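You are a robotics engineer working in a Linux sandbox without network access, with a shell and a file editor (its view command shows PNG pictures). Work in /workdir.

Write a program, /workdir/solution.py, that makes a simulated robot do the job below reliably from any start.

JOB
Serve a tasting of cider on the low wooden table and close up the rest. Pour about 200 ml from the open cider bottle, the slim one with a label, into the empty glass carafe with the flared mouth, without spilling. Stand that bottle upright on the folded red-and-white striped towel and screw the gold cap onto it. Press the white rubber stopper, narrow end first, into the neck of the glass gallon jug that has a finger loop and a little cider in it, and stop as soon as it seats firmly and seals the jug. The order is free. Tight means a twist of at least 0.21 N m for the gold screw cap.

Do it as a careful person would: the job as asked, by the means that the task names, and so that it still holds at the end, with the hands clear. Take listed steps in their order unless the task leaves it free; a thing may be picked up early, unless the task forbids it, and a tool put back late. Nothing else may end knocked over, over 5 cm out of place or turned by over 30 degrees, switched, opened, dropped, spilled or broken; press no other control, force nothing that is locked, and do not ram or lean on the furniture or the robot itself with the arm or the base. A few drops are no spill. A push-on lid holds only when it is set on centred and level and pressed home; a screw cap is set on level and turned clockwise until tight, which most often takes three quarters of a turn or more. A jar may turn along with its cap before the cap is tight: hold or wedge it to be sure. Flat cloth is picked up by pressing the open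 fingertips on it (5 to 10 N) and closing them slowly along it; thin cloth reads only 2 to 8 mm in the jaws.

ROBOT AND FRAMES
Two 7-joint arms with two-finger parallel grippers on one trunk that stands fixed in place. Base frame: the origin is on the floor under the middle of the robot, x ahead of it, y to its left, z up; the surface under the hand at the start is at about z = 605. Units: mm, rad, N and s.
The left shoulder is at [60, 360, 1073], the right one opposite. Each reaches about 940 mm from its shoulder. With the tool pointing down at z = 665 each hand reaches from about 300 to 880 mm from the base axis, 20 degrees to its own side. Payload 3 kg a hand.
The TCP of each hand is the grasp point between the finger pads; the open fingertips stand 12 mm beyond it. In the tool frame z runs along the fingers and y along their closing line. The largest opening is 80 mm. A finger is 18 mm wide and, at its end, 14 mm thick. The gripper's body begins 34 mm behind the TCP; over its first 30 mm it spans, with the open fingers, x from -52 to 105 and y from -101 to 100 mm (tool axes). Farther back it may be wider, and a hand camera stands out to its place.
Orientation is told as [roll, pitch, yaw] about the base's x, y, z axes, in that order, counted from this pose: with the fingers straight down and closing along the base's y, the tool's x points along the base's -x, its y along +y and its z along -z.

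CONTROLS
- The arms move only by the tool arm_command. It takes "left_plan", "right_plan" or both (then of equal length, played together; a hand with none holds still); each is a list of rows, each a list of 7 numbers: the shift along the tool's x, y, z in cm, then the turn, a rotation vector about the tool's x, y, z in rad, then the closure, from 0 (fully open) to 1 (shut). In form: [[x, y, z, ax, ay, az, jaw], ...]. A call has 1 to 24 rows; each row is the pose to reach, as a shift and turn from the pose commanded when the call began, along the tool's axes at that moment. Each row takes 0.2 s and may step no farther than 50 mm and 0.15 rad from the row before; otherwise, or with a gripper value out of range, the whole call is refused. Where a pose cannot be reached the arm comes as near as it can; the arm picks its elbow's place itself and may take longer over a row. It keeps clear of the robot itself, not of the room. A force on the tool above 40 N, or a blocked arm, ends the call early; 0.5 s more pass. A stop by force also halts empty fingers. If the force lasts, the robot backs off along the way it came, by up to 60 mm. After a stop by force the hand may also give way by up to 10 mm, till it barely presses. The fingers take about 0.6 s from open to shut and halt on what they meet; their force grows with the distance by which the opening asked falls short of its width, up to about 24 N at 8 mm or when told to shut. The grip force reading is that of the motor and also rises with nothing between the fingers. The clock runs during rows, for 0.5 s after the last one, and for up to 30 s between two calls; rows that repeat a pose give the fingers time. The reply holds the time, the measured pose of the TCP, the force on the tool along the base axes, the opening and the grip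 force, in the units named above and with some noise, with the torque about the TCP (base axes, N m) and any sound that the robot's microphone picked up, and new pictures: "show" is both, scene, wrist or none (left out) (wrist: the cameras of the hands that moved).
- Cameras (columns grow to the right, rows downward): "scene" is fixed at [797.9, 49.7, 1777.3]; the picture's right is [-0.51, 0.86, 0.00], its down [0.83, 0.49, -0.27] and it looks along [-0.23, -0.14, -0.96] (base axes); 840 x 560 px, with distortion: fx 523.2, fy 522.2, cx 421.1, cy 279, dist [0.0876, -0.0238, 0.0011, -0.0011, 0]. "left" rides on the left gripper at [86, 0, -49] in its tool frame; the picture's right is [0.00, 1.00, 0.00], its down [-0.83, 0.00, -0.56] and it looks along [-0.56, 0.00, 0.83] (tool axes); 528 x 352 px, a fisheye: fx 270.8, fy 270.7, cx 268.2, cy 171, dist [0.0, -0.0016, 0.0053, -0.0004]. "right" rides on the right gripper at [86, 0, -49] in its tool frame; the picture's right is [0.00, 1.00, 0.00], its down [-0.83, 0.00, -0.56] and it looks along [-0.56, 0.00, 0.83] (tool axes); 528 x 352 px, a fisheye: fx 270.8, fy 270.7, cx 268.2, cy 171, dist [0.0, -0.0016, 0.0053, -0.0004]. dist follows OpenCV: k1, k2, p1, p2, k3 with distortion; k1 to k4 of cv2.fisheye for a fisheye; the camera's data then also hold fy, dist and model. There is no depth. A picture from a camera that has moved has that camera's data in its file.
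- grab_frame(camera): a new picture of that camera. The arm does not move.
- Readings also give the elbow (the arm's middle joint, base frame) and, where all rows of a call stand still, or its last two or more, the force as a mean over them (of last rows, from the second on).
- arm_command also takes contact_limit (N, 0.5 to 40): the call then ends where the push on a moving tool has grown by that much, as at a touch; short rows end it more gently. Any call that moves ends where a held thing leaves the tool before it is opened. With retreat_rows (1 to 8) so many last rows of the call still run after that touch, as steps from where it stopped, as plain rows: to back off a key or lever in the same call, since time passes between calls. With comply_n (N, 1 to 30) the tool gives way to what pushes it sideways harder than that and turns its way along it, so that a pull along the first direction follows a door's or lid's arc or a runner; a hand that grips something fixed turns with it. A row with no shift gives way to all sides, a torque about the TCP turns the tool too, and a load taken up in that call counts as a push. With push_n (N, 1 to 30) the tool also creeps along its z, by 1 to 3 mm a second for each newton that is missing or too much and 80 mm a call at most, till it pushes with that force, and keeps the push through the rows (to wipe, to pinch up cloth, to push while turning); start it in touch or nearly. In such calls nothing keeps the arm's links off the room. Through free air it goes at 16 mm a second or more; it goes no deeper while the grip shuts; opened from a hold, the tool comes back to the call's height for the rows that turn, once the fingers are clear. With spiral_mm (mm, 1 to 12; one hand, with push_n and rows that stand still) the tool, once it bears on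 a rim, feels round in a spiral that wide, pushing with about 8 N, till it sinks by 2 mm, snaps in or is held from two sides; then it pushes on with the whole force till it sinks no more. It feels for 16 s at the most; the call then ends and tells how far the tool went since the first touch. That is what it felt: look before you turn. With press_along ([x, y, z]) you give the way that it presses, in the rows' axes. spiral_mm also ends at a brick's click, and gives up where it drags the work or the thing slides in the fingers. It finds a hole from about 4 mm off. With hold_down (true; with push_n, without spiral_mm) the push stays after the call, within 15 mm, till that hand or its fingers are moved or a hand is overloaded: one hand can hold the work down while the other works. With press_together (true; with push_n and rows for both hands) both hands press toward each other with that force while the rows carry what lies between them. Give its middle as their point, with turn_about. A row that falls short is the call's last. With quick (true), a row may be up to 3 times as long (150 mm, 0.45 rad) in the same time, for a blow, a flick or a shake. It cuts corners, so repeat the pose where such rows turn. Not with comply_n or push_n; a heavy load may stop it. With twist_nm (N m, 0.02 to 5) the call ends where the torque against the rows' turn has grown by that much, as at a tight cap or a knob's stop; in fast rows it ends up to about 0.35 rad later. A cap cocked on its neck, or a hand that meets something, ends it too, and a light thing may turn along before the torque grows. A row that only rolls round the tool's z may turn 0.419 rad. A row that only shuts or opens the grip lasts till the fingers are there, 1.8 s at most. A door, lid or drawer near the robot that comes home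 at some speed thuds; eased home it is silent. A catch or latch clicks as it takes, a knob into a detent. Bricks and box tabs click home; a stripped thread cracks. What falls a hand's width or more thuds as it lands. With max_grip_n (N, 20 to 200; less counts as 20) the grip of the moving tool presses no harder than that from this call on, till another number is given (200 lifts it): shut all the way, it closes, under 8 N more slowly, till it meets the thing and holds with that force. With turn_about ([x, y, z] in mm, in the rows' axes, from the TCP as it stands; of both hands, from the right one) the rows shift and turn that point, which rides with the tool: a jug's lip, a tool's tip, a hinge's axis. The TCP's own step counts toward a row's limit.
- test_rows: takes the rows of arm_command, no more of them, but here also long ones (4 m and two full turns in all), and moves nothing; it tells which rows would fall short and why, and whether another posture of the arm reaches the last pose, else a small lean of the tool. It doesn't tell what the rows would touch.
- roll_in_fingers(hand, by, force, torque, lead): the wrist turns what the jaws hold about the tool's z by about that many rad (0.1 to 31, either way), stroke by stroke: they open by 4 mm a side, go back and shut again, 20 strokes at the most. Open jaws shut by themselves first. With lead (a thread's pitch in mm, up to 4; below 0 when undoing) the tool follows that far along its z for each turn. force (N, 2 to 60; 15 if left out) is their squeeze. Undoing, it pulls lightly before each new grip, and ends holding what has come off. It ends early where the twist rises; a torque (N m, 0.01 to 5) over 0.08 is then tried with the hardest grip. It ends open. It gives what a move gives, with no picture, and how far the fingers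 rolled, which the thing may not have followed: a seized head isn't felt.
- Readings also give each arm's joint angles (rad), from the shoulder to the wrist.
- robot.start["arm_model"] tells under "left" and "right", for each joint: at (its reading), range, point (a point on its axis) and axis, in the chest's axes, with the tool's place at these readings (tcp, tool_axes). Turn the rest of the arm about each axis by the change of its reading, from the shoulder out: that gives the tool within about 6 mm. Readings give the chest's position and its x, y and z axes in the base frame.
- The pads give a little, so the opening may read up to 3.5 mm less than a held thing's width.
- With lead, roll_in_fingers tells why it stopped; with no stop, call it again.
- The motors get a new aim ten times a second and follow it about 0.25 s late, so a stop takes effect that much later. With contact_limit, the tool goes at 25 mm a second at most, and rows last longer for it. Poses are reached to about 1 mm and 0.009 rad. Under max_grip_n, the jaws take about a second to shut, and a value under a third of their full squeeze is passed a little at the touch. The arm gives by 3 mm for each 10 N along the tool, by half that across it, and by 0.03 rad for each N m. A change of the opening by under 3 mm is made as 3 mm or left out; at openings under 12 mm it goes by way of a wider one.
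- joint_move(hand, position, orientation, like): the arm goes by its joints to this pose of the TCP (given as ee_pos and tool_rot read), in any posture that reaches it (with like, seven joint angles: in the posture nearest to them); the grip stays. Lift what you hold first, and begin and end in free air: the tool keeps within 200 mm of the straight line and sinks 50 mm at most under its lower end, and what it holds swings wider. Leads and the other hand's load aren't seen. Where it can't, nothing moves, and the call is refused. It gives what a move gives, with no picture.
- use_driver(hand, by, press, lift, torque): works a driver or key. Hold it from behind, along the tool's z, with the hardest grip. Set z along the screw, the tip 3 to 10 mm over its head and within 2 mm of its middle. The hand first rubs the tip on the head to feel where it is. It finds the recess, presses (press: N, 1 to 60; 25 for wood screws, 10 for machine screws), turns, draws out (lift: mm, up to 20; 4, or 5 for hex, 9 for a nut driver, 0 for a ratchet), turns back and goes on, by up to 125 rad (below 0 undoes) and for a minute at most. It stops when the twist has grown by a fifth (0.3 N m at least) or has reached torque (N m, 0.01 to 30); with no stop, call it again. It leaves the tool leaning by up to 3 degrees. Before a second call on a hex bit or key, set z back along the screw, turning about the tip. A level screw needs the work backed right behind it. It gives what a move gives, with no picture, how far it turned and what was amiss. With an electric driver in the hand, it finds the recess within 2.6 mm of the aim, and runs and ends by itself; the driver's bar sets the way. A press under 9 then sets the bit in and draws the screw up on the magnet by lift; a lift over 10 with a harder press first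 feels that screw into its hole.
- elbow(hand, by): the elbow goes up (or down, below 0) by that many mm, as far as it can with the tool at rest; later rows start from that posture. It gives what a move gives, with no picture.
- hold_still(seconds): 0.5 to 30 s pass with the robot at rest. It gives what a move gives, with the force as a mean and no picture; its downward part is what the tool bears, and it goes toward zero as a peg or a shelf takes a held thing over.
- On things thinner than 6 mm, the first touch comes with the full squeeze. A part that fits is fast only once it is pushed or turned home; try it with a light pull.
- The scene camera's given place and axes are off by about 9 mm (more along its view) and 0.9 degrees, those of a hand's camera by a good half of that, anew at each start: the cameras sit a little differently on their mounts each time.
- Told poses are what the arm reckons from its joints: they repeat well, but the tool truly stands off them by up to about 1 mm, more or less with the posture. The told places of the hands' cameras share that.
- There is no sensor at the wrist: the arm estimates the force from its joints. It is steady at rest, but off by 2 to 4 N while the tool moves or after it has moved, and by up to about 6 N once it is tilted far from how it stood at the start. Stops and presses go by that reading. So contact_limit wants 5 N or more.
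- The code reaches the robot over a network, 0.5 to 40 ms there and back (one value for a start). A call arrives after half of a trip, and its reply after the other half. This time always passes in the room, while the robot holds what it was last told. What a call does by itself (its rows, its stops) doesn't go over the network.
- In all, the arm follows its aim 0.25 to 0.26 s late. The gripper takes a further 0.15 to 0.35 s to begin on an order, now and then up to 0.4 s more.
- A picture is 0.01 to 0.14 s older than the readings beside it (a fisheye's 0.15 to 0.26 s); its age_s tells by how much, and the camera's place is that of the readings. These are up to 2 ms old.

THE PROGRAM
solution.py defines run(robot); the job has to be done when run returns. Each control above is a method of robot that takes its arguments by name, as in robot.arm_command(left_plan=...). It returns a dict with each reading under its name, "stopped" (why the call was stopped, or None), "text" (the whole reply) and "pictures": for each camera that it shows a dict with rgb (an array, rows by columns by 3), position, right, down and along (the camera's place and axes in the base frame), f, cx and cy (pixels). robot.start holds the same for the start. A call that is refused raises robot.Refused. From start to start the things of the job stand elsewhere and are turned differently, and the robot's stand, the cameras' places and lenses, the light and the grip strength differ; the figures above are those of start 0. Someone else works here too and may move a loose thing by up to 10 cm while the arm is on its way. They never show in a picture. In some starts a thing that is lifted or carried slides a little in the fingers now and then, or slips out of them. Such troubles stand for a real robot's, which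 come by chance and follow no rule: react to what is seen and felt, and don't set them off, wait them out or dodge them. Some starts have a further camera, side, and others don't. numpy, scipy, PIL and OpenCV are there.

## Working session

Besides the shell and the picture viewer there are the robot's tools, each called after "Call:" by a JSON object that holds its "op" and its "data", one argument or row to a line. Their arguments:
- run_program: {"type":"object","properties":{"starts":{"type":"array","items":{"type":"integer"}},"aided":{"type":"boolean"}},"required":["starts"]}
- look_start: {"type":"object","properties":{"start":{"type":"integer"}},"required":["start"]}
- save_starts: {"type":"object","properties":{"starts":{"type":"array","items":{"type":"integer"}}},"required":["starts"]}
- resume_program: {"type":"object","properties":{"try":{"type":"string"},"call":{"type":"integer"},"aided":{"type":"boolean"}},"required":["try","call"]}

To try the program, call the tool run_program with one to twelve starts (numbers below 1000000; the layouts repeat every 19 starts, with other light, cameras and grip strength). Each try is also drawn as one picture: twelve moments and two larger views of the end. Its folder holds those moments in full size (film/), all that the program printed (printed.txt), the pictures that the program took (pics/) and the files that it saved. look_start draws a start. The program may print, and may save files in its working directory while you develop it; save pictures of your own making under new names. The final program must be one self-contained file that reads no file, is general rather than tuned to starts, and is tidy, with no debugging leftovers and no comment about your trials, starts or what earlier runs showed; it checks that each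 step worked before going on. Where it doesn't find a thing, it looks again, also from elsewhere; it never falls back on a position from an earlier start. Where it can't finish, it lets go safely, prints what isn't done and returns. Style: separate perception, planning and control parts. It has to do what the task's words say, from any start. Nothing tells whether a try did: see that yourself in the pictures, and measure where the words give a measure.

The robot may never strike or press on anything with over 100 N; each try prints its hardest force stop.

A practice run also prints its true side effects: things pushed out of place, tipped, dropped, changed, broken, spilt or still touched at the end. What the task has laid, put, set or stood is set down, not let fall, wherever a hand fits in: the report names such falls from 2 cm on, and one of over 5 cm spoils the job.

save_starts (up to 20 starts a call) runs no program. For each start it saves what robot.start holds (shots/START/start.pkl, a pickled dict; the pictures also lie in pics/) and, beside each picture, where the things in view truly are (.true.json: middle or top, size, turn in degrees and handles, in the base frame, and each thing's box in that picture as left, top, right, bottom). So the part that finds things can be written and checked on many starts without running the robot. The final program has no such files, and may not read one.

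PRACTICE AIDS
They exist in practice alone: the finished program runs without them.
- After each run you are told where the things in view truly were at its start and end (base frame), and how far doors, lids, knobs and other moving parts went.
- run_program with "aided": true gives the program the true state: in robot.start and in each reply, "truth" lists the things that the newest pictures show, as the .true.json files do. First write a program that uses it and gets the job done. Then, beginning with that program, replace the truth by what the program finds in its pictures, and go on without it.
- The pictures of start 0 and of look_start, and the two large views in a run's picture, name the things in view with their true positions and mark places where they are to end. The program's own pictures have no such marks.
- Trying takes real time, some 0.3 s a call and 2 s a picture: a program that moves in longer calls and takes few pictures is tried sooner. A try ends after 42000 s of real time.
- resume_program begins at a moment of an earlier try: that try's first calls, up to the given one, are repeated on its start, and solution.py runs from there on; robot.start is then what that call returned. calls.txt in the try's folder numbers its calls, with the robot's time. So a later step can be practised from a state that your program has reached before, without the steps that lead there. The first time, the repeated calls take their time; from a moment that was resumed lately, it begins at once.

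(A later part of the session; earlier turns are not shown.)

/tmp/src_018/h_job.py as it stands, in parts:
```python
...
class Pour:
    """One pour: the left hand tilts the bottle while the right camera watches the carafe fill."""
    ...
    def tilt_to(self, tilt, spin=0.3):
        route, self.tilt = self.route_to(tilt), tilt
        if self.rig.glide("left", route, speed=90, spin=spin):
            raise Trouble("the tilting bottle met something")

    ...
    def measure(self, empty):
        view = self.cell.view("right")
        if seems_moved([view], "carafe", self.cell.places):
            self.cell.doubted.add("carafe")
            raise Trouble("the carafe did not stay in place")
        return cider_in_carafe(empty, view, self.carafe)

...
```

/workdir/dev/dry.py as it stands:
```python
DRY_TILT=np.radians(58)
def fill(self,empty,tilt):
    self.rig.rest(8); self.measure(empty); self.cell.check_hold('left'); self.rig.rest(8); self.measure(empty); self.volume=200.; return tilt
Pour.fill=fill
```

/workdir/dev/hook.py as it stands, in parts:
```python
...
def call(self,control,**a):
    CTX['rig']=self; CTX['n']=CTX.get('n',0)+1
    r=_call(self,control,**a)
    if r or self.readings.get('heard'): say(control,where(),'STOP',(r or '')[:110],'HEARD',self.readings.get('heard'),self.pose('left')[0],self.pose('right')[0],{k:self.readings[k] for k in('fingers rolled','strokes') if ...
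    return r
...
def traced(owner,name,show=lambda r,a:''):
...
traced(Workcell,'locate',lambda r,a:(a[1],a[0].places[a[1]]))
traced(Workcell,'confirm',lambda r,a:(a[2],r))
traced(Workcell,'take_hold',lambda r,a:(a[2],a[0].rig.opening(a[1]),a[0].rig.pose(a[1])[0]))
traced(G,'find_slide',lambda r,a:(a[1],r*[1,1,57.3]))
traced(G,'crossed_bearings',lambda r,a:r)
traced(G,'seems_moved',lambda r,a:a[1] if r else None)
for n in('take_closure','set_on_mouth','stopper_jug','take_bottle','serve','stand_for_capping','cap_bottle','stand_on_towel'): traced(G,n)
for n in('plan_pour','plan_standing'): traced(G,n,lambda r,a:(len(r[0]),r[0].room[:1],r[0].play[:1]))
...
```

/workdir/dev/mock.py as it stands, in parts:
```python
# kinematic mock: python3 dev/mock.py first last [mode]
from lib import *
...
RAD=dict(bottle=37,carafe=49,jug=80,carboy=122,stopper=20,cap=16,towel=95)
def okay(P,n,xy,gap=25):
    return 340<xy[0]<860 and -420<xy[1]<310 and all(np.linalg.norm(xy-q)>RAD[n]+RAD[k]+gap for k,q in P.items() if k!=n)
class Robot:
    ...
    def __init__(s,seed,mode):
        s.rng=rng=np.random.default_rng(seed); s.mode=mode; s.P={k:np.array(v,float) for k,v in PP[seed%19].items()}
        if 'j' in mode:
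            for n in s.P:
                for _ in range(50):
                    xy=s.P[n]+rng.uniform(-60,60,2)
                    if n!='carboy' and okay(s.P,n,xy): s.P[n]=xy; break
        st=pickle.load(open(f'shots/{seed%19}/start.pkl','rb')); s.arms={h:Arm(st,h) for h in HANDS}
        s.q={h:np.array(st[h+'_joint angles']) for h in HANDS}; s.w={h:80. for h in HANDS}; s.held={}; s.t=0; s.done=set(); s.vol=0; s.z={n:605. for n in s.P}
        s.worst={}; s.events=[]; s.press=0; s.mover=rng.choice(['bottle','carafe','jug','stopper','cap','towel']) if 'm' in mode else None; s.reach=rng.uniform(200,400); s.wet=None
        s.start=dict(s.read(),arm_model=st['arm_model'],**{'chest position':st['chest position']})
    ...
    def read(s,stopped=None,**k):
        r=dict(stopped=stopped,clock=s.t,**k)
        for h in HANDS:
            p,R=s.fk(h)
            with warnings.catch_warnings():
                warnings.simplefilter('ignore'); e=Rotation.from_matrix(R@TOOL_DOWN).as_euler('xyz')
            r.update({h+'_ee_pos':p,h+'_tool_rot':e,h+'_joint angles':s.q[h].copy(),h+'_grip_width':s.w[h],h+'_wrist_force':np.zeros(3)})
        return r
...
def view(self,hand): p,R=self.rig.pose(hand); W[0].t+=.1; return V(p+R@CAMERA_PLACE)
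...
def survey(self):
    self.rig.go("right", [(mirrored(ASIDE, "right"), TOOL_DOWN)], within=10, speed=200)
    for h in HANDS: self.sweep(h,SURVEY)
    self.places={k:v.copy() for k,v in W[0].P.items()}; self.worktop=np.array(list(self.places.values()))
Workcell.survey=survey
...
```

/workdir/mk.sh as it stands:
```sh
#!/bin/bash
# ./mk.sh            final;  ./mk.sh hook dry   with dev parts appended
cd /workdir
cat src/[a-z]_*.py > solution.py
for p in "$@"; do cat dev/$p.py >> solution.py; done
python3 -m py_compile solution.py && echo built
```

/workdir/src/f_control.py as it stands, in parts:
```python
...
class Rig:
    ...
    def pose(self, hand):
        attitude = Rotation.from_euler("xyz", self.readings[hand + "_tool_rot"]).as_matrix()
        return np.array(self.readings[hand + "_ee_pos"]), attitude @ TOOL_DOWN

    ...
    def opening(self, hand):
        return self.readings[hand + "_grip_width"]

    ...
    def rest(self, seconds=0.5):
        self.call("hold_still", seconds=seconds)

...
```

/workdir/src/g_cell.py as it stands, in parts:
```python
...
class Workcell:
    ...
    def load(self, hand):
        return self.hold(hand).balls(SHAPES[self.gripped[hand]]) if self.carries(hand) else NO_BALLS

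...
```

View /workdir/dev/m.png

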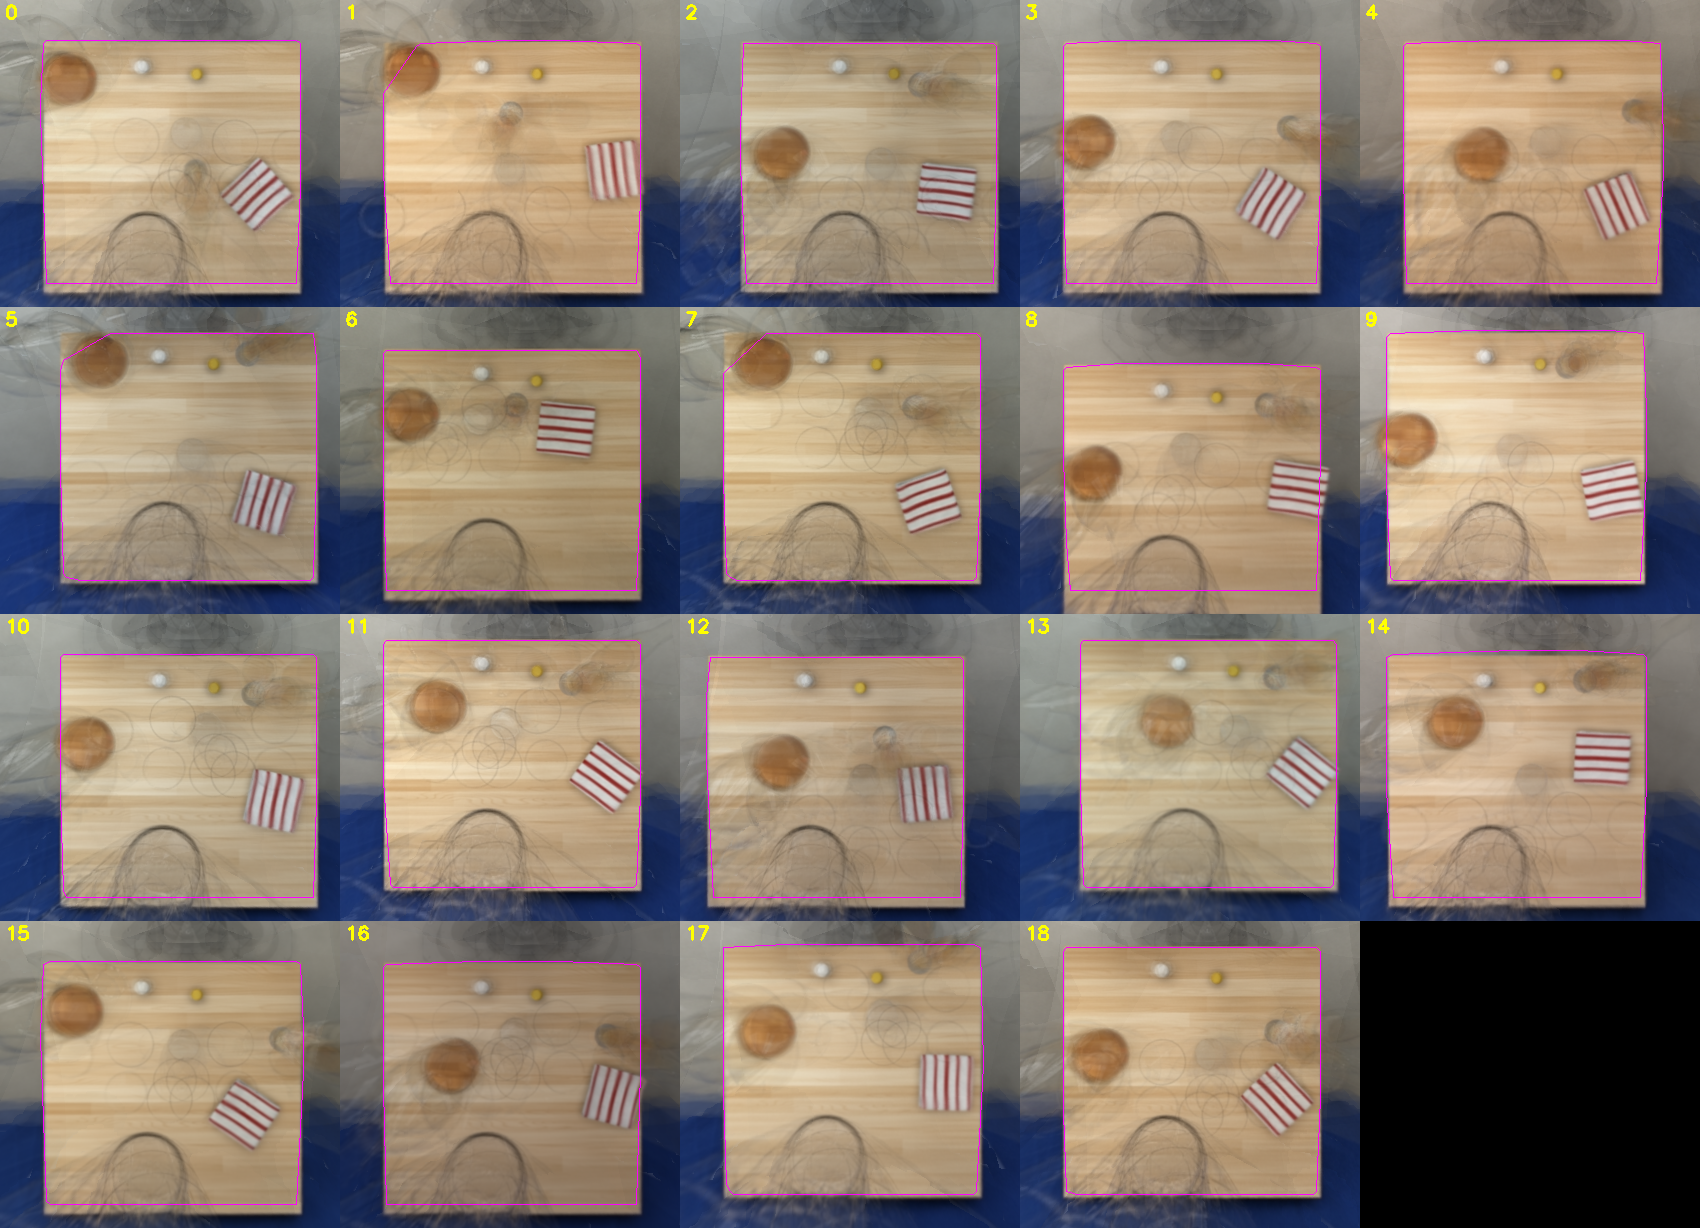

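```bash
cd /workdir && python3 - <<'E'
s=open('dev/mock.py').read()
s=s.replace("self.worktop=np.array(list(self.places.values()))","self.worktop=WT[CUR[0]]")
s=s.replace("def okay(P,n,xy,gap=25):\n    return 340<xy[0]<860 and -420<xy[1]<310 and","WT=pickle.load(open('dev/wt.pkl','rb')); CUR=[0]\ndef okay(P,n,xy,gap=25):\n    return xy[0]<870 and cv2.pointPolygonTest(WT[CUR[0]],tuple(xy),True)>min(RAD[n],60) and")
s=s.replace("s.rng=rng=np","CUR[0]=seed%19; s.rng=rng=np")
open('dev/mock.py','w').write(s)
E
cat > dev/mk2.sh <<'E'
#!/bin/bash
# dev/mk2.sh first last mode
export OMP_NUM_THREADS=1 OPENBLAS_NUM_THREADS=1; m=$((($1+$2)/2))
timeout 570 python3 dev/mock.py $1 $m $3 > /tmp/m0.txt 2>&1 &
timeout 570 python3 dev/mock.py $m $2 $3 > /tmp/m1.txt 2>&1; wait
cat /tmp/m0.txt /tmp/m1.txt | cut -c1-${4:-500}
E
chmod +x dev/mk2.sh; dev/mk2.sh 0 19 x
```

```text
0 OK  t 284 wet 132 cpu 9 ['yaw -80 way -1 off 10 d 278 z 159'] 
1 OK  t 286 wet 135 cpu 7 ['yaw -100 way -1 off -0 d 278 z 159'] 
2 OK  t 283 wet 134 cpu 8 ['yaw -120 way -1 off -20 d 381 z 210'] 
3 OK  t 289 wet 136 cpu 8 ['yaw -120 way -1 off -20 d 278 z 159'] 
4 OK  t 288 wet 136 cpu 9 ['yaw -120 way -1 off -10 d 328 z 165'] 
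5 OK  t 282 wet 133 cpu 8 ['yaw -80 way -1 off -10 d 278 z 159'] 
6 OK  t 318 wet 168 cpu 15 ['yaw -80 way -1 off 30 d 328 z 165']  >there is no place to cap the bottle.
7 OK  t 283 wet 135 cpu 7 ['yaw -100 way -1 off 30 d 278 z 159'] 
8 OK  t 282 wet 132 cpu 8 ['yaw -100 way -1 off -30 d 278 z 159'] 
9 OK  t 286 wet 134 cpu 8 ['yaw -120 way -1 off -20 d 328 z 165'] 
10 OK  t 286 wet 135 cpu 8 ['yaw -100 way -1 off -20 d 278 z 159'] 
11 OK  t 284 wet 134 cpu 7 ['yaw -80 way -1 off 20 d 328 z 165'] 
12 OK  t 286 wet 134 cpu 8 ['yaw -120 way -1 off -20 d 387 z 172'] 
13 OK  t 287 wet 136 cpu 8 ['yaw -140 way -1 off -10 d 387 z 172'] 
14 OK  t 278 wet 129 cpu 7 ['yaw -80 way -1 off -10 d 387 z 172'] 
15 OK  t 283 wet 132 cpu 9 ['yaw -80 way -1 off 20 d 278 z 159'] 
16 OK  t 286 wet 137 cpu 9 ['yaw -100 way -1 off -0 d 387 z 172'] 
17 OK  t 291 wet 141 cpu 7 ['yaw -140 way -1 off -10 d 278 z 159'] 
18 OK  t 287 wet 136 cpu 8 ['yaw -140 way -1 off 10 d 387 z 172'] 
```

```bash
cd /workdir && dev/mk2.sh 19 76 mso
```

```text
19 OK  t 284 wet 132 cpu 9 [('moved', np.str_('stopper'), 44), 'yaw -80 way -1 off 10 d 278 z 159'] 
20 OK  t 326 wet 176 cpu 9 ['yaw -100 way -1 off -0 d 278 z 159', ('slide', 140), ('moved', np.str_('towel'), 181), ('out', 'cap', 221)]  >the towel did not stay in place. >the cap slipped out of the fingers.
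21 OK  t 305 wet 133 cpu 8 [('moved', np.str_('carafe'), 59), 'yaw -120 way -1 off -20 d 381 z 210', ('slide', 161), ('slide', 285)]  >the carafe did not stay in place.
22 OK  t 299 wet 136 cpu 9 [('moved', np.str_('cap'), 57), 'yaw -120 way -1 off -20 d 328 z 165']  >the cap did not stay in place.
23 OK  t 311 wet 135 cpu 9 [('moved', np.str_('bottle'), 109), 'yaw -120 way -1 off -10 d 328 z 165']  >the bottle did not stay in place.
24 OK  t 307 wet 133 cpu 9 [('moved', np.str_('jug'), 56), 'yaw -80 way -1 off -10 d 328 z 165']  >the jug did not stay in place.
25 BAD t 281 wet 138 cpu 8 [('moved', np.str_('stopper'), 56), ('out', 'stopper', 82), 'yaw -80 way -1 off 30 d 328 z 165', ('slide', 163)]  >the stopper did not stay in place. >the stopper slipped out of the fingers. >the right arm has no free way to its work. >the right arm has no free way to its work. >the right arm has no free way to its work. >the right arm has no free way to its work. Not done: sealing the jug, as the right arm has no free way to its work.
26 OK  t 295 wet 148 cpu 8 ['yaw -100 way -1 off 30 d 278 z 159', ('slide', 156), ('moved', np.str_('towel'), 261), ('slide', 262)]  >the towel did not stay in place.
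27 OK  t 345 wet 132 cpu 10 [('out', 'stopper', 69), ('moved', np.str_('bottle'), 144), 'yaw -100 way -1 off -30 d 278 z 159', ('slide', 202), ('slide', 229), ('slide', 330)]  >the stopper slipped out of the fingers. >the bottle did not stay in place.
28 OK  t 295 wet 134 cpu 8 [('moved', np.str_('stopper'), 54), 'yaw -120 way -1 off -20 d 328 z 165']  >the stopper did not stay in place.
29 OK  t 361 wet 136 cpu 10 [('out', 'stopper', 68), ('out', 'stopper', 94), ('moved', np.str_('towel'), 165), 'yaw -100 way -1 off -20 d 278 z 159', ('slide', 348)]  >the stopper slipped out of the fingers. >the stopper slipped out of the fingers. >the towel did not stay in place.
30 OK  t 309 wet 131 cpu 8 [('moved', np.str_('bottle'), 63), 'yaw -80 way -1 off 20 d 328 z 165']  >the bottle did not stay in place.
31 OK  t 308 wet 136 cpu 8 [('moved', np.str_('stopper'), 56), 'yaw -120 way -1 off -20 d 387 z 172']  >the stopper did not stay in place.
32 OK  t 314 wet 139 cpu 8 [('moved', np.str_('towel'), 113), 'yaw -140 way -1 off -10 d 387 z 172', ('slide', 163), ('slide', 191)]  >the towel did not stay in place.
33 OK  t 298 wet 130 cpu 9 [('moved', np.str_('towel'), 112), 'yaw -80 way -1 off -10 d 387 z 172']  >the towel did not stay in place.
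34 OK  t 361 wet 184 cpu 10 [('moved', np.str_('bottle'), 109), 'yaw -100 way -1 off 30 d 387 z 172', ('slide', 166), ('out', 'cap', 237), ('slide', 342)]  >the bottle did not stay in place. >the cap slipped out of the fingers.
35 OK  t 367 wet 135 cpu 10 [('out', 'stopper', 68), ('out', 'stopper', 97), ('moved', np.str_('bottle'), 165), 'yaw -100 way -1 off -0 d 387 z 172']  >the stopper slipped out of the fingers. >the stopper slipped out of the fingers. >the bottle did not stay in place.
36 OK  t 312 wet 134 cpu 8 [('moved', np.str_('jug'), 57), 'yaw -140 way -1 off 20 d 278 z 159', ('slide', 188), ('slide', 295)]  >the jug did not stay in place.
37 OK  t 314 wet 135 cpu 10 [('moved', np.str_('bottle'), 109), 'yaw -140 way -1 off 10 d 387 z 172', ('slide', 168)]  >the bottle did not stay in place.
38 OK  t 321 wet 136 cpu 6 [('moved', np.str_('carafe'), 59), 'yaw -140 way -1 off -30 d 328 z 165', ('slide', 192)]  >the carafe did not stay in place.
39 OK  t 315 wet 134 cpu 9 [('moved', np.str_('towel'), 119), 'yaw -120 way -1 off 20 d 278 z 159', ('slide', 188)]  >the towel did not stay in place.
40 OK  t 297 wet 134 cpu 9 [('moved', np.str_('stopper'), 54), 'yaw -120 way -1 off -10 d 387 z 172']  >the stopper did not stay in place.
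41 OK  t 300 wet 136 cpu 9 [('moved', np.str_('stopper'), 54), 'yaw -120 way -1 off -20 d 328 z 165']  >the stopper did not stay in place.
42 OK  t 315 wet 134 cpu 11 [('moved', np.str_('bottle'), 110), 'yaw -120 way -1 off -10 d 328 z 165', ('slide', 177)]  >the bottle did not stay in place.
43 OK  t 300 wet 133 cpu 9 [('moved', np.str_('stopper'), 57), 'yaw -80 way -1 off -10 d 278 z 159', ('slide', 152), ('slide', 174)]  >the stopper did not stay in place.
44 OK  t 313 wet 150 cpu 13 [('moved', np.str_('cap'), 56), 'yaw -80 way -1 off 30 d 328 z 165', ('slide', 299)]  >the cap did not stay in place. >there is no place to cap the bottle.
45 OK  t 305 wet 132 cpu 8 [('moved', np.str_('towel'), 114), 'yaw -100 way -1 off 30 d 278 z 159', ('slide', 195)]  >the towel did not stay in place.
46 OK  t 333 wet 165 cpu 8 [('moved', np.str_('stopper'), 56), 'yaw -100 way -1 off -30 d 278 z 159', ('slide', 155), ('out', 'cap', 228)]  >the stopper did not stay in place. >the cap slipped out of the fingers.
47 OK  t 306 wet 133 cpu 8 [('moved', np.str_('bottle'), 57), 'yaw -120 way -1 off -20 d 328 z 165']  >the bottle did not stay in place.
48 OK  t 306 wet 132 cpu 9 [('moved', np.str_('bottle'), 57), 'yaw -100 way -1 off -20 d 278 z 159', ('slide', 292)]  >the bottle did not stay in place.
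49 OK  t 349 wet 132 cpu 9 [('moved', np.str_('bottle'), 60), ('out', 'stopper', 97), 'yaw -80 way -1 off 20 d 328 z 165', ('slide', 329)]  >the bottle did not stay in place. >the stopper slipped out of the fingers.
50 OK  t 332 wet 169 cpu 9 [('moved', np.str_('cap'), 53), 'yaw -120 way -1 off -20 d 387 z 172', ('slide', 156), ('out', 'cap', 223)]  >the cap did not stay in place. >the cap slipped out of the fingers.
51 OK  t 366 wet 184 cpu 9 [('moved', np.str_('jug'), 59), 'yaw -140 way -1 off 10 d 381 z 210', ('out', 'cap', 242), ('slide', 350)]  >the jug did not stay in place. >the cap slipped out of the fingers.
52 OK  t 363 wet 127 cpu 9 [('out', 'stopper', 69), ('out', 'stopper', 110), ('moved', np.str_('towel'), 179), 'yaw -80 way -1 off -10 d 387 z 172', ('slide', 345)]  >the stopper slipped out of the fingers. >the stopper slipped out of the fingers. >the towel did not stay in place.
53 OK  t 294 wet 132 cpu 9 [('moved', np.str_('cap'), 54), 'yaw -80 way -1 off 10 d 387 z 172', ('slide', 180), ('slide', 276)]  >the cap did not stay in place.
54 OK  t 308 wet 134 cpu 8 [('moved', np.str_('carafe'), 56), 'yaw -140 way -1 off 10 d 328 z 165', ('slide', 194)]  >the carafe did not stay in place.
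55 OK  t 314 wet 142 cpu 8 [('moved', np.str_('towel'), 114), 'yaw -140 way -1 off -10 d 278 z 159', ('slide', 191)]  >the towel did not stay in place.
56 OK  t 286 wet 136 cpu 8 ['yaw -140 way -1 off 10 d 387 z 172', ('slide', 170)] 
57 OK  t 319 wet 133 cpu 10 [('moved', np.str_('bottle'), 112), 'yaw -100 way -1 off 20 d 278 z 159']  >the bottle did not stay in place.
58 BAD t 380 wet 216 cpu 25 [('moved', np.str_('stopper'), 53), 'yaw -100 way -1 off -0 d 278 z 159', ('slide', 154), ('out', 'cap', 226)]  >the stopper did not stay in place. >the cap slipped out of the fingers. >there is no place to cap the bottle. >there is no place to cap the bottle. >there is no place to cap the bottle. >there is no place to cap the bottle. >there is no place to cap the bottle. Not done: capping the bottle, as there is no place to cap the bottle.
59 OK  t 295 wet 134 cpu 8 [('moved', np.str_('cap'), 54), 'yaw -120 way -1 off -10 d 387 z 172', ('slide', 153), ('slide', 169)]  >the cap did not stay in place.
60 OK  t 323 wet 136 cpu 13 ['yaw -120 way -1 off -20 d 278 z 159', ('moved', np.str_('carafe'), 138), 'yaw -120 way -1 off -20 d 387 z 172']  >the carafe did not stay in place.
61 OK  t 311 wet 134 cpu 9 [('moved', np.str_('jug'), 56), 'yaw -120 way -1 off -10 d 328 z 165', ('slide', 199)]  >the jug did not stay in place.
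62 OK  t 327 wet 158 cpu 10 [('moved', np.str_('jug'), 54), 'yaw -80 way -1 off -10 d 328 z 165', ('out', 'cap', 226), ('slide', 311)]  >the jug did not stay in place. >the cap slipped out of the fingers.
63 OK  t 336 wet 165 cpu 15 [('moved', np.str_('jug'), 52), 'yaw -80 way -1 off 30 d 278 z 159', ('slide', 320)]  >the jug did not stay in place. >there is no place to cap the bottle.
64 OK  t 298 wet 135 cpu 8 [('moved', np.str_('stopper'), 54), 'yaw -100 way -1 off 30 d 278 z 159']  >the stopper did not stay in place.
65 OK  t 334 wet 137 cpu 9 [('moved', np.str_('carafe'), 56), ('out', 'stopper', 89), 'yaw -140 way -1 off 20 d 278 z 159', ('slide', 194), ('slide', 195), ('slide', 314)]  >the carafe did not stay in place. >the stopper slipped out of the fingers.
66 OK  t 302 wet 129 cpu 12 ['yaw -120 way -1 off -20 d 328 z 165', ('moved', np.str_('towel'), 139), 'yaw -120 way -1 off -20 d 328 z 165', ('slide', 284), ('slide', 285)]  >the towel did not stay in place.
67 OK  t 305 wet 138 cpu 8 [('moved', np.str_('cap'), 57), 'yaw -100 way -1 off -20 d 278 z 159', ('slide', 168), ('slide', 180), ('slide', 183)]  >the cap did not stay in place.
68 OK  t 307 wet 132 cpu 8 [('moved', np.str_('jug'), 56), 'yaw -80 way -1 off 20 d 387 z 172', ('slide', 160), ('slide', 195)]  >the jug did not stay in place.
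69 OK  t 382 wet 132 cpu 9 [('moved', np.str_('bottle'), 59), ('out', 'stopper', 91), ('out', 'stopper', 117), ('out', 'stopper', 141), 'yaw -120 way -1 off -20 d 387 z 172', ('slide', 268)]  >the bottle did not stay in place. >the stopper slipped out of the fingers. >the stopper slipped out of the fingers. >the stopper slipped out of the fingers.
70 BAD t 274 wet 136 cpu 8 [('moved', np.str_('stopper'), 55), ('out', 'stopper', 76), 'yaw -140 way -1 off -10 d 387 z 172']  >the stopper did not stay in place. >the stopper slipped out of the fingers. >the right arm has no free way to its work. >the right arm has no free way to its work. >the right arm has no free way to its work. >the right arm has no free way to its work. Not done: sealing the jug, as the right arm has no free way to its work.
71 OK  t 296 wet 128 cpu 8 [('moved', np.str_('towel'), 112), 'yaw -80 way -1 off -10 d 387 z 172', ('slide', 174)]  >the towel did not stay in place.
72 OK  t 300 wet 149 cpu 9 ['yaw -80 way -1 off 20 d 278 z 159', ('moved', np.str_('towel'), 262)]  >the towel did not stay in place.
73 OK  t 300 wet 134 cpu 9 [('moved', np.str_('cap'), 57), 'yaw -100 way -1 off -0 d 387 z 172', ('slide', 197)]  >the cap did not stay in place.
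74 OK  t 364 wet 133 cpu 9 [('moved', np.str_('carafe'), 56), ('out', 'stopper', 88), ('out', 'stopper', 117), 'yaw -100 way -1 off -10 d 387 z 172']  >the carafe did not stay in place. >the stopper slipped out of the fingers. >the stopper slipped out of the fingers.
75 OK  t 353 wet 133 cpu 9 [('moved', np.str_('stopper'), 56), ('out', 'stopper', 86), ('out', 'stopper', 109), 'yaw -140 way -1 off 10 d 387 z 172', ('slide', 224), ('slide', 251), ('slide', 335)]  >the stopper did not stay in place. >the stopper slipped out of the fingers. >the stopper slipped out of the fingers.
```

```bash
cd /workdir && python3 - <<'E'
s=open('dev/hook.py').read()
s=s.replace("traced(G,'find_slide',lambda r,a:(a[1],r*[1,1,57.3]))","traced(G,'closure_slide',lambda r,a:(a[1],r*[1,1,57.3]))\ntraced(G,'bottle_slide',lambda r,a:r)\ntraced(G,'cider_in_carafe',lambda r,a:(round(r,1),np.degrees(np.arccos(-CTX['rig'].pose('left')[1][2,0])).round(1)))")
s=s.replace("traced(Workcell,'confirm',lambda r,a:(a[2],r))","traced(Workcell,'confirm',lambda r,a:(a[2],r.xy,round(r.score,2)))\ntraced(Pour,'serve')")
s=s.replace("'take_bottle','serve',","'take_bottle','lower_bottle','screw_tight','centre_on_cap','empty_hands',")
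s=s.replace("(a[2],a[0].rig.opening(a[1]),a[0].rig.pose(a[1])[0])","(a[2],r,a[0].rig.opening(a[1]),a[0].rig.readings[a[1]+'_grip_force'],a[0].rig.pose(a[1])[0])")
s=s.replace("lambda r,a:r)\ntraced(G,'seems","lambda r,a:(r.xy,round(r.score,2)))\ntraced(G,'seems")
s=s.replace("(r or '')[:110]","(r or '')[:90]")
open('dev/hook.py','w').write(s)
open('dev/dry.py','w').write('''DRY_TILT=np.radians(64)
def fill(self):
    for a in (62,64,62,64):
        self.rig.rest(3); self.tilt_to(np.radians(a))
    self.measure(); self.cell.view('left'); self.volume=200.
Pour.fill=fill
_ch=Workcell.check_hold
def check_hold(self,hand,*a):
    if hand=='left': self.view('left')
    return _ch(self,hand,*a)
Workcell.check_hold=check_hold
_th=Workcell.take_hold
def take_hold(self,hand,name):
    r=_th(self,hand,name)
    if hand=='left': self.view('left')
    return r
Workcell.take_hold=take_hold
''')
E
./mk.sh hook dry
```

```text
built
```

Call:
{"op": "run_program", "data": {
  "starts": [104,105,106,107,108,109,110,111,112,113,114,115],
  "aided": true
}}

```text
start 104: the program ran to its end; ended at 334 s after 221 calls; force stops 0; side effects: none; picture: runs/019_start104/film.png
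truly, at the start (base frame, mm): dry cider bottle middle [406.0, 62.0, 745.0], turned 168.0 degrees; carafe middle [655.0, -104.0, 730.0], turned -38.0 degrees; folded tea towel middle [778.0, 193.0, 613.0], turned -170.0 degrees; gallon jug with bung middle [620.0, -404.0, 757.0], turned 75.0 degrees
truly, at the end (base frame, mm): dry cider bottle middle [773.0, 192.0, 758.0], turned -127.0 degrees; carafe middle [655.0, -104.0, 730.0], turned -38.0 degrees; folded tea towel middle [778.0, 193.0, 611.0], turned -170.0 degrees; gallon jug with bung middle [620.0, -404.0, 757.0], turned 75.0 degrees; rubber bung middle [620.0, -404.0, 914.0], turned 26.0 degrees; gold screw cap middle [773.0, 192.0, 893.0], turned 99.0 degrees
re_slide ('cap', array([-1.38,  2.12, -2.01])) cpu 0.1
[ 259.5 #184] crossed_bearings (array([561.03,  86.  ]), np.float64(1.67)) cpu 0.0
[ 259.5 #185] closure_slide ('cap', array([-2.  ,  3.  , -3.34])) cpu 0.1
[ 265.3 #190] arm_command glide<set_on_mouth<cap_bottle STOP stopped in row 10 (right hand): the force on the tool changed by as much as was asked; the HEARD None [557.4  87.9 735.1] [561.3  86.2 899.6] {}
[ 271.2 #191] arm_command set_on_mouth<cap_bottle STOP stopped in row 5 (right hand): it sank and bears again, or is held from two sides; the com HEARD None [557.5  87.8 734.9] [560.1  84.8 889.7] {}
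[ 271.2 #192] closure_slide ('cap', array([-2.75,  3.5 , -3.34])) cpu 0.1
[ 271.2 #192] set_on_mouth  cpu 1.1
[ 275.4 #197] centre_on_cap  cpu 0.0
[ 304.5 #198] roll_in_fingers screw_tight<cap_bottle STOP the twist at the wrist rose to the torque asked for HEARD None [557.4  87.8 734.8] [559.3  84.7 887.2] {'fingers rolled': 4.73, 'strokes': 4}
[ 306.2 #199] screw_tight  cpu 0.0
[ 306.2 #199] cap_bottle  cpu 2.6
[ 306.2 #200] TRUE cap [559.  86. 883.] -> [559.  86. 880.] tilt 0 [872.0, 888.0] tcp [557.  88. 735.] [559.  85. 887.] view<check_hold<regroup
[ 306.2 #200] take_bottle  cpu 0.0
[ 313.4 #205] plan_standing (7, array([26.01]), array([0.48])) cpu 0.0
[ 318.4 #208] TRUE cap [559.  86. 880.] -> [774. 189. 948.] tilt 0 [940.0, 956.0] tcp [772. 192. 802.] [ 557. -346. 1124.] view<check_hold<carry_bottle<stand_on_towel
[ 322.9 #211] arm_command glide<lower_bottle<stand_on_towel STOP stopped in row 14 (left hand): the force on the tool changed by as much as was asked; the  HEARD None [772.9 192.7 775.3] [ 557.4 -345.5 1123.6] {}
[ 322.9 #212] TRUE hold bottle [-5.7  0.1  2.9] tilt 1 z [641.0, 922.0]
[ 322.9 #212] TRUE cap [774. 189. 948.] -> [775. 189. 916.] tilt 1 [908.0, 925.0] tcp [773. 193. 775.] [ 557. -346. 1124.] view<check_hold<lower_bottle<stand_on_towel
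[ 322.9 #212] lower_bottle  cpu 0.0
[ 334.2 #220] TRUE bottle [774. 190. 781.] -> [773. 192. 758.] tilt 0 [618.0, 898.0] tcp [ 557.  345. 1124.] [ 557. -346. 1124.] view<review<stand_on_towel
[ 334.2 #220] TRUE cap [775. 189. 916.] -> [773. 192. 893.] tilt 0 [885.0, 901.0] tcp [ 557.  345. 1124.] [ 557. -346. 1124.] view<review<stand_on_towel
[ 334.2 #221] confirm ('bottle', array([771.5, 190.5]), np.float64(0.95)) cpu 0.0
[ 334.2 #221] confirm ('towel', array([770., 188.]), np.float32(0.71)) cpu 0.0
[ 334.2 #221] stand_on_towel  cpu 0.7
[ 334.2 #221] empty_hands  cpu 0.0
[ 334.2 #221] END

start 105: the program ran to its end; ended at 335 s after 221 calls; force stops 0; side effects: none; picture: runs/019_start105/film.png
truly, at the start (base frame, mm): dry cider bottle middle [468.0, 199.0, 745.0], turned -60.0 degrees; carafe middle [572.0, 57.0, 730.0], turned 96.0 degrees; folded tea towel middle [786.0, 260.0, 613.0], turned 78.0 degrees; gallon jug with bung middle [614.0, -291.0, 757.0], turned -117.0 degrees
truly, at the end (base frame, mm): dry cider bottle middle [782.0, 258.0, 758.0], turned -1.0 degrees; carafe middle [572.0, 57.0, 730.0], turned 96.0 degrees; folded tea towel middle [786.0, 260.0, 611.0], turned 78.0 degrees; gallon jug with bung middle [614.0, -291.0, 757.0], turned -117.0 degrees; rubber bung middle [614.0, -291.0, 914.0], turned 50.0 degrees; gold screw cap middle [782.0, 258.0, 893.0], turned -13.0 degrees
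loat32(1.01)) cpu 0.0
[ 251.2 #176] take_hold ('cap', True, 31.5, 35.3, array([449.8,  79.6, 620.3])) cpu 0.0
[ 252.9 #177] take_closure  cpu 0.6
[ 252.9 #178] TRUE hold cap [-0.2 -0.6  7.4] tilt 0 z [654.0, 670.0]
[ 252.9 #178] closure_slide ('cap', array([-1.5 ,  2.38,  0.  ])) cpu 0.1
[ 256.4 #180] closure_slide ('cap', array([-1.25,  2.38,  0.67])) cpu 0.1
[ 267.7 #189] crossed_bearings (array([559.92, 221.46]), np.float64(1.81)) cpu 0.0
[ 267.7 #190] closure_slide ('cap', array([-0.5 ,  2.12, -1.34])) cpu 0.1
[ 274.9 #195] arm_command glide<set_on_mouth<cap_bottle STOP stopped in row 6 (right hand): the force on the tool changed by as much as was asked; the  HEARD None [557.  224.2 735.9] [559.  222.  889.8] {}
[ 274.9 #196] closure_slide ('cap', array([-0.75,  2.12,  0.  ])) cpu 0.1
[ 274.9 #196] set_on_mouth  cpu 1.1
[ 302.2 #197] roll_in_fingers screw_tight<cap_bottle STOP the twist at the wrist rose to the torque asked for HEARD None [557.  224.4 735.9] [558.3 221.4 887.5] {'fingers rolled': 4.433, 'strokes': 4}
[ 303.7 #198] screw_tight  cpu 0.0
[ 303.7 #198] cap_bottle  cpu 3.4
[ 303.7 #199] TRUE cap [559. 222. 883.] -> [559. 222. 880.] tilt 0 [872.0, 888.0] tcp [557. 224. 736.] [558. 221. 888.] view<check_hold<regroup
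[ 303.7 #199] take_bottle  cpu 0.0
[ 310.6 #204] plan_standing (7, array([25.64]), array([0.54])) cpu 0.0
[ 315.9 #207] TRUE cap [559. 222. 880.] -> [781. 258. 947.] tilt 0 [939.0, 955.0] tcp [780. 260. 802.] [ 558. -344. 1123.] view<check_hold<carry_bottle<stand_on_towel
[ 323.0 #211] arm_command glide<lower_bottle<stand_on_towel STOP stopped in row 8 (left hand): the force on the tool changed by as much as was asked; the c HEARD None [780.7 259.7 752.2] [ 558.  -344.4 1123.3] {}
[ 323.0 #212] TRUE cap [781. 258. 947.] -> [782. 258. 897.] tilt 0 [889.0, 905.0] tcp [781. 260. 752.] [ 558. -344. 1123.] view<check_hold<lower_bottle<stand_on_towel
[ 323.0 #212] lower_bottle  cpu 0.0
[ 334.7 #220] TRUE bottle [782. 258. 762.] -> [782. 258. 758.] tilt 0 [618.0, 898.0] tcp [ 557.  345. 1123.] [ 558. -344. 1124.] view<review<stand_on_towel
[ 334.7 #220] TRUE cap [782. 258. 897.] -> [782. 258. 893.] tilt 0 [885.0, 901.0] tcp [ 557.  345. 1123.] [ 558. -344. 1124.] view<review<stand_on_towel
[ 334.7 #221] confirm ('bottle', array([781. , 256.5]), np.float64(1.03)) cpu 0.0
[ 334.7 #221] confirm ('towel', array([782., 256.]), np.float32(0.67)) cpu 0.0
[ 334.7 #221] stand_on_towel  cpu 0.9
[ 334.7 #221] empty_hands  cpu 0.0
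[ 334.7 #221] END

start 106: the program ran to its end; ended at 467 s after 308 calls; force stops 0; side effects: cider/cap on the floor; cider broken; spilled 509 ml or g; something was spilt; picture: runs/019_start106/film.png
truly, at the start (base frame, mm): dry cider bottle middle [436.0, 132.0, 745.0], turned -92.0 degrees; carafe middle [557.0, -63.0, 730.0], turned 8.0 degrees; folded tea towel middle [715.0, 235.0, 613.0], turned 143.0 degrees; gallon jug with bung middle [503.0, -257.0, 757.0], turned -177.0 degrees
truly, at the end (base frame, mm): dry cider bottle middle [8069.0, -16214.0, -59999.0], turned -168.0 degrees; carafe middle [557.0, -63.0, 730.0], turned 8.0 degrees; folded tea towel middle [715.0, 235.0, 613.0], turned 143.0 degrees; gallon jug with bung middle [503.0, -257.0, 757.0], turned -177.0 degrees; rubber bung middle [503.0, -257.0, 914.0], turned 80.0 degrees
irm the bottle is not where it was
[ 333.2 #212] !! stand_on_towel the bottle is not where it was
Starting afresh: the bottle is not where it was.
[ 333.2 #212] plan_lookout (160, np.float64(0.0)) cpu 0.2
[ 337.9 #215] plan_lookout (259, np.float64(52.91838659385221)) cpu 0.2
[ 340.3 #216] joint_move swing<enter<look_at<locate<regroup STOP  HEARD crash, thud, thud [ 556.9  345.2 1123.8] [ 671.2   49.9 1078. ] {}
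[ 344.5 #220] TRUE bottle [ 555.  337. 1118.] -> [  8069. -16214. -59999.] tilt 90 [-60049.0, -59949.0] tcp [ 557.  345. 1124.] [ 452.  168. 1008.] view<settled_view<locate<regroup
[ 344.5 #220] plan_lookout (160, np.float64(83.92789076298428)) cpu 0.2
[ 352.4 #226] plan_lookout (160, np.float64(138.29840007210896)) cpu 0.2
[ 360.1 #232] plan_lookout (160, np.float64(163.9258808295455)) cpu 0.2
[ 369.6 #238] plan_lookout (491, np.float64(6.666666666666667)) cpu 0.2
[ 378.9 #243] !! locate the bottle was not found
Starting afresh: the bottle was not found.
[ 381.8 #246] !! confirm the bottle is not where it was
[ 381.8 #246] !! stand_on_towel the bottle is not where it was
Starting afresh: the bottle is not where it was.
[ 381.8 #246] plan_lookout (160, np.float64(0.0)) cpu 0.2
[ 388.9 #251] plan_lookout (261, np.float64(63.507217321977336)) cpu 0.2
[ 392.8 #255] plan_lookout (160, np.float64(75.30676639342485)) cpu 0.2
[ 400.8 #261] plan_lookout (160, np.float64(155.3034054353202)) cpu 0.2
[ 403.0 #264] plan_lookout (160, np.float64(155.92963293902858)) cpu 0.2
[ 413.1 #270] plan_lookout (160, np.float64(235.30004431355042)) cpu 0.2
[ 416.5 #273] !! locate the bottle was not found
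Starting afresh: the bottle was not found.
[ 419.4 #276] !! confirm the bottle is not where it was
[ 419.4 #276] !! stand_on_towel the bottle is not where it was
Starting afresh: the bottle is not where it was.
[ 419.4 #276] plan_lookout (160, np.float64(0.0)) cpu 0.2
[ 422.2 #279] plan_lookout (160, np.float64(36.07371123210274)) cpu 0.2
[ 428.4 #284] plan_lookout (160, np.float64(102.09513018874885)) cpu 0.2
[ 434.8 #289] plan_lookout (160, np.float64(114.74932463490714)) cpu 0.2
[ 442.4 #295] plan_lookout (160, np.float64(182.0929669275299)) cpu 0.2
[ 451.4 #301] plan_lookout (489, np.float64(6.666666666666667)) cpu 0.2
[ 461.3 #306] !! locate the bottle was not found
Starting afresh: the bottle was not found.
Not done: standing the bottle on the towel, as the bottle was not found.
[ 461.3 #306] empty_hands  cpu 0.0
[ 461.3 #306] empty_hands  cpu 0.0
[ 467.4 #308] END

start 107: the program ran to its end; ended at 338 s after 219 calls; force stops 0; side effects: none; picture: runs/019_start107/film.png
truly, at the start (base frame, mm): dry cider bottle middle [600.0, 53.0, 745.0], turned -27.0 degrees; carafe middle [726.0, -8.0, 730.0], turned 99.0 degrees; folded tea towel middle [765.0, 173.0, 613.0], turned -85.0 degrees; gallon jug with bung middle [666.0, -247.0, 757.0], turned 69.0 degrees
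truly, at the end (base frame, mm): dry cider bottle middle [762.0, 175.0, 758.0], turned -5.0 degrees; carafe middle [726.0, -8.0, 730.0], turned 99.0 degrees; folded tea towel middle [765.0, 173.0, 611.0], turned -85.0 degrees; gallon jug with bung middle [666.0, -247.0, 757.0], turned 69.0 degrees; rubber bung middle [666.0, -247.0, 914.0], turned 60.0 degrees; gold screw cap middle [762.0, 175.0, 893.0], turned 89.0 degrees
.float32(1.02)) cpu 0.0
[ 250.1 #176] take_hold ('cap', True, 31.7, 30.0, array([450.3, -19.7, 619.9])) cpu 0.0
[ 251.9 #177] take_closure  cpu 0.6
[ 251.9 #178] TRUE hold cap [0.3 0.1 7. ] tilt 0 z [654.0, 670.0]
[ 251.9 #178] closure_slide ('cap', array([-0.12,  3.  , -2.01])) cpu 0.1
[ 255.4 #180] closure_slide ('cap', array([-0.12,  3.  , -0.67])) cpu 0.1
[ 264.1 #187] crossed_bearings (array([558.66,  88.05]), np.float64(1.98)) cpu 0.0
[ 264.1 #188] closure_slide ('cap', array([ 0.25,  2.88, -1.34])) cpu 0.1
[ 271.7 #194] arm_command glide<set_on_mouth<cap_bottle STOP stopped in row 4 (right hand): the force on the tool changed by as much as was asked; the  HEARD None [558.1  89.1 734.9] [558.7  87.5 890.4] {}
[ 271.7 #195] closure_slide ('cap', array([-0.25,  2.38,  1.34])) cpu 0.1
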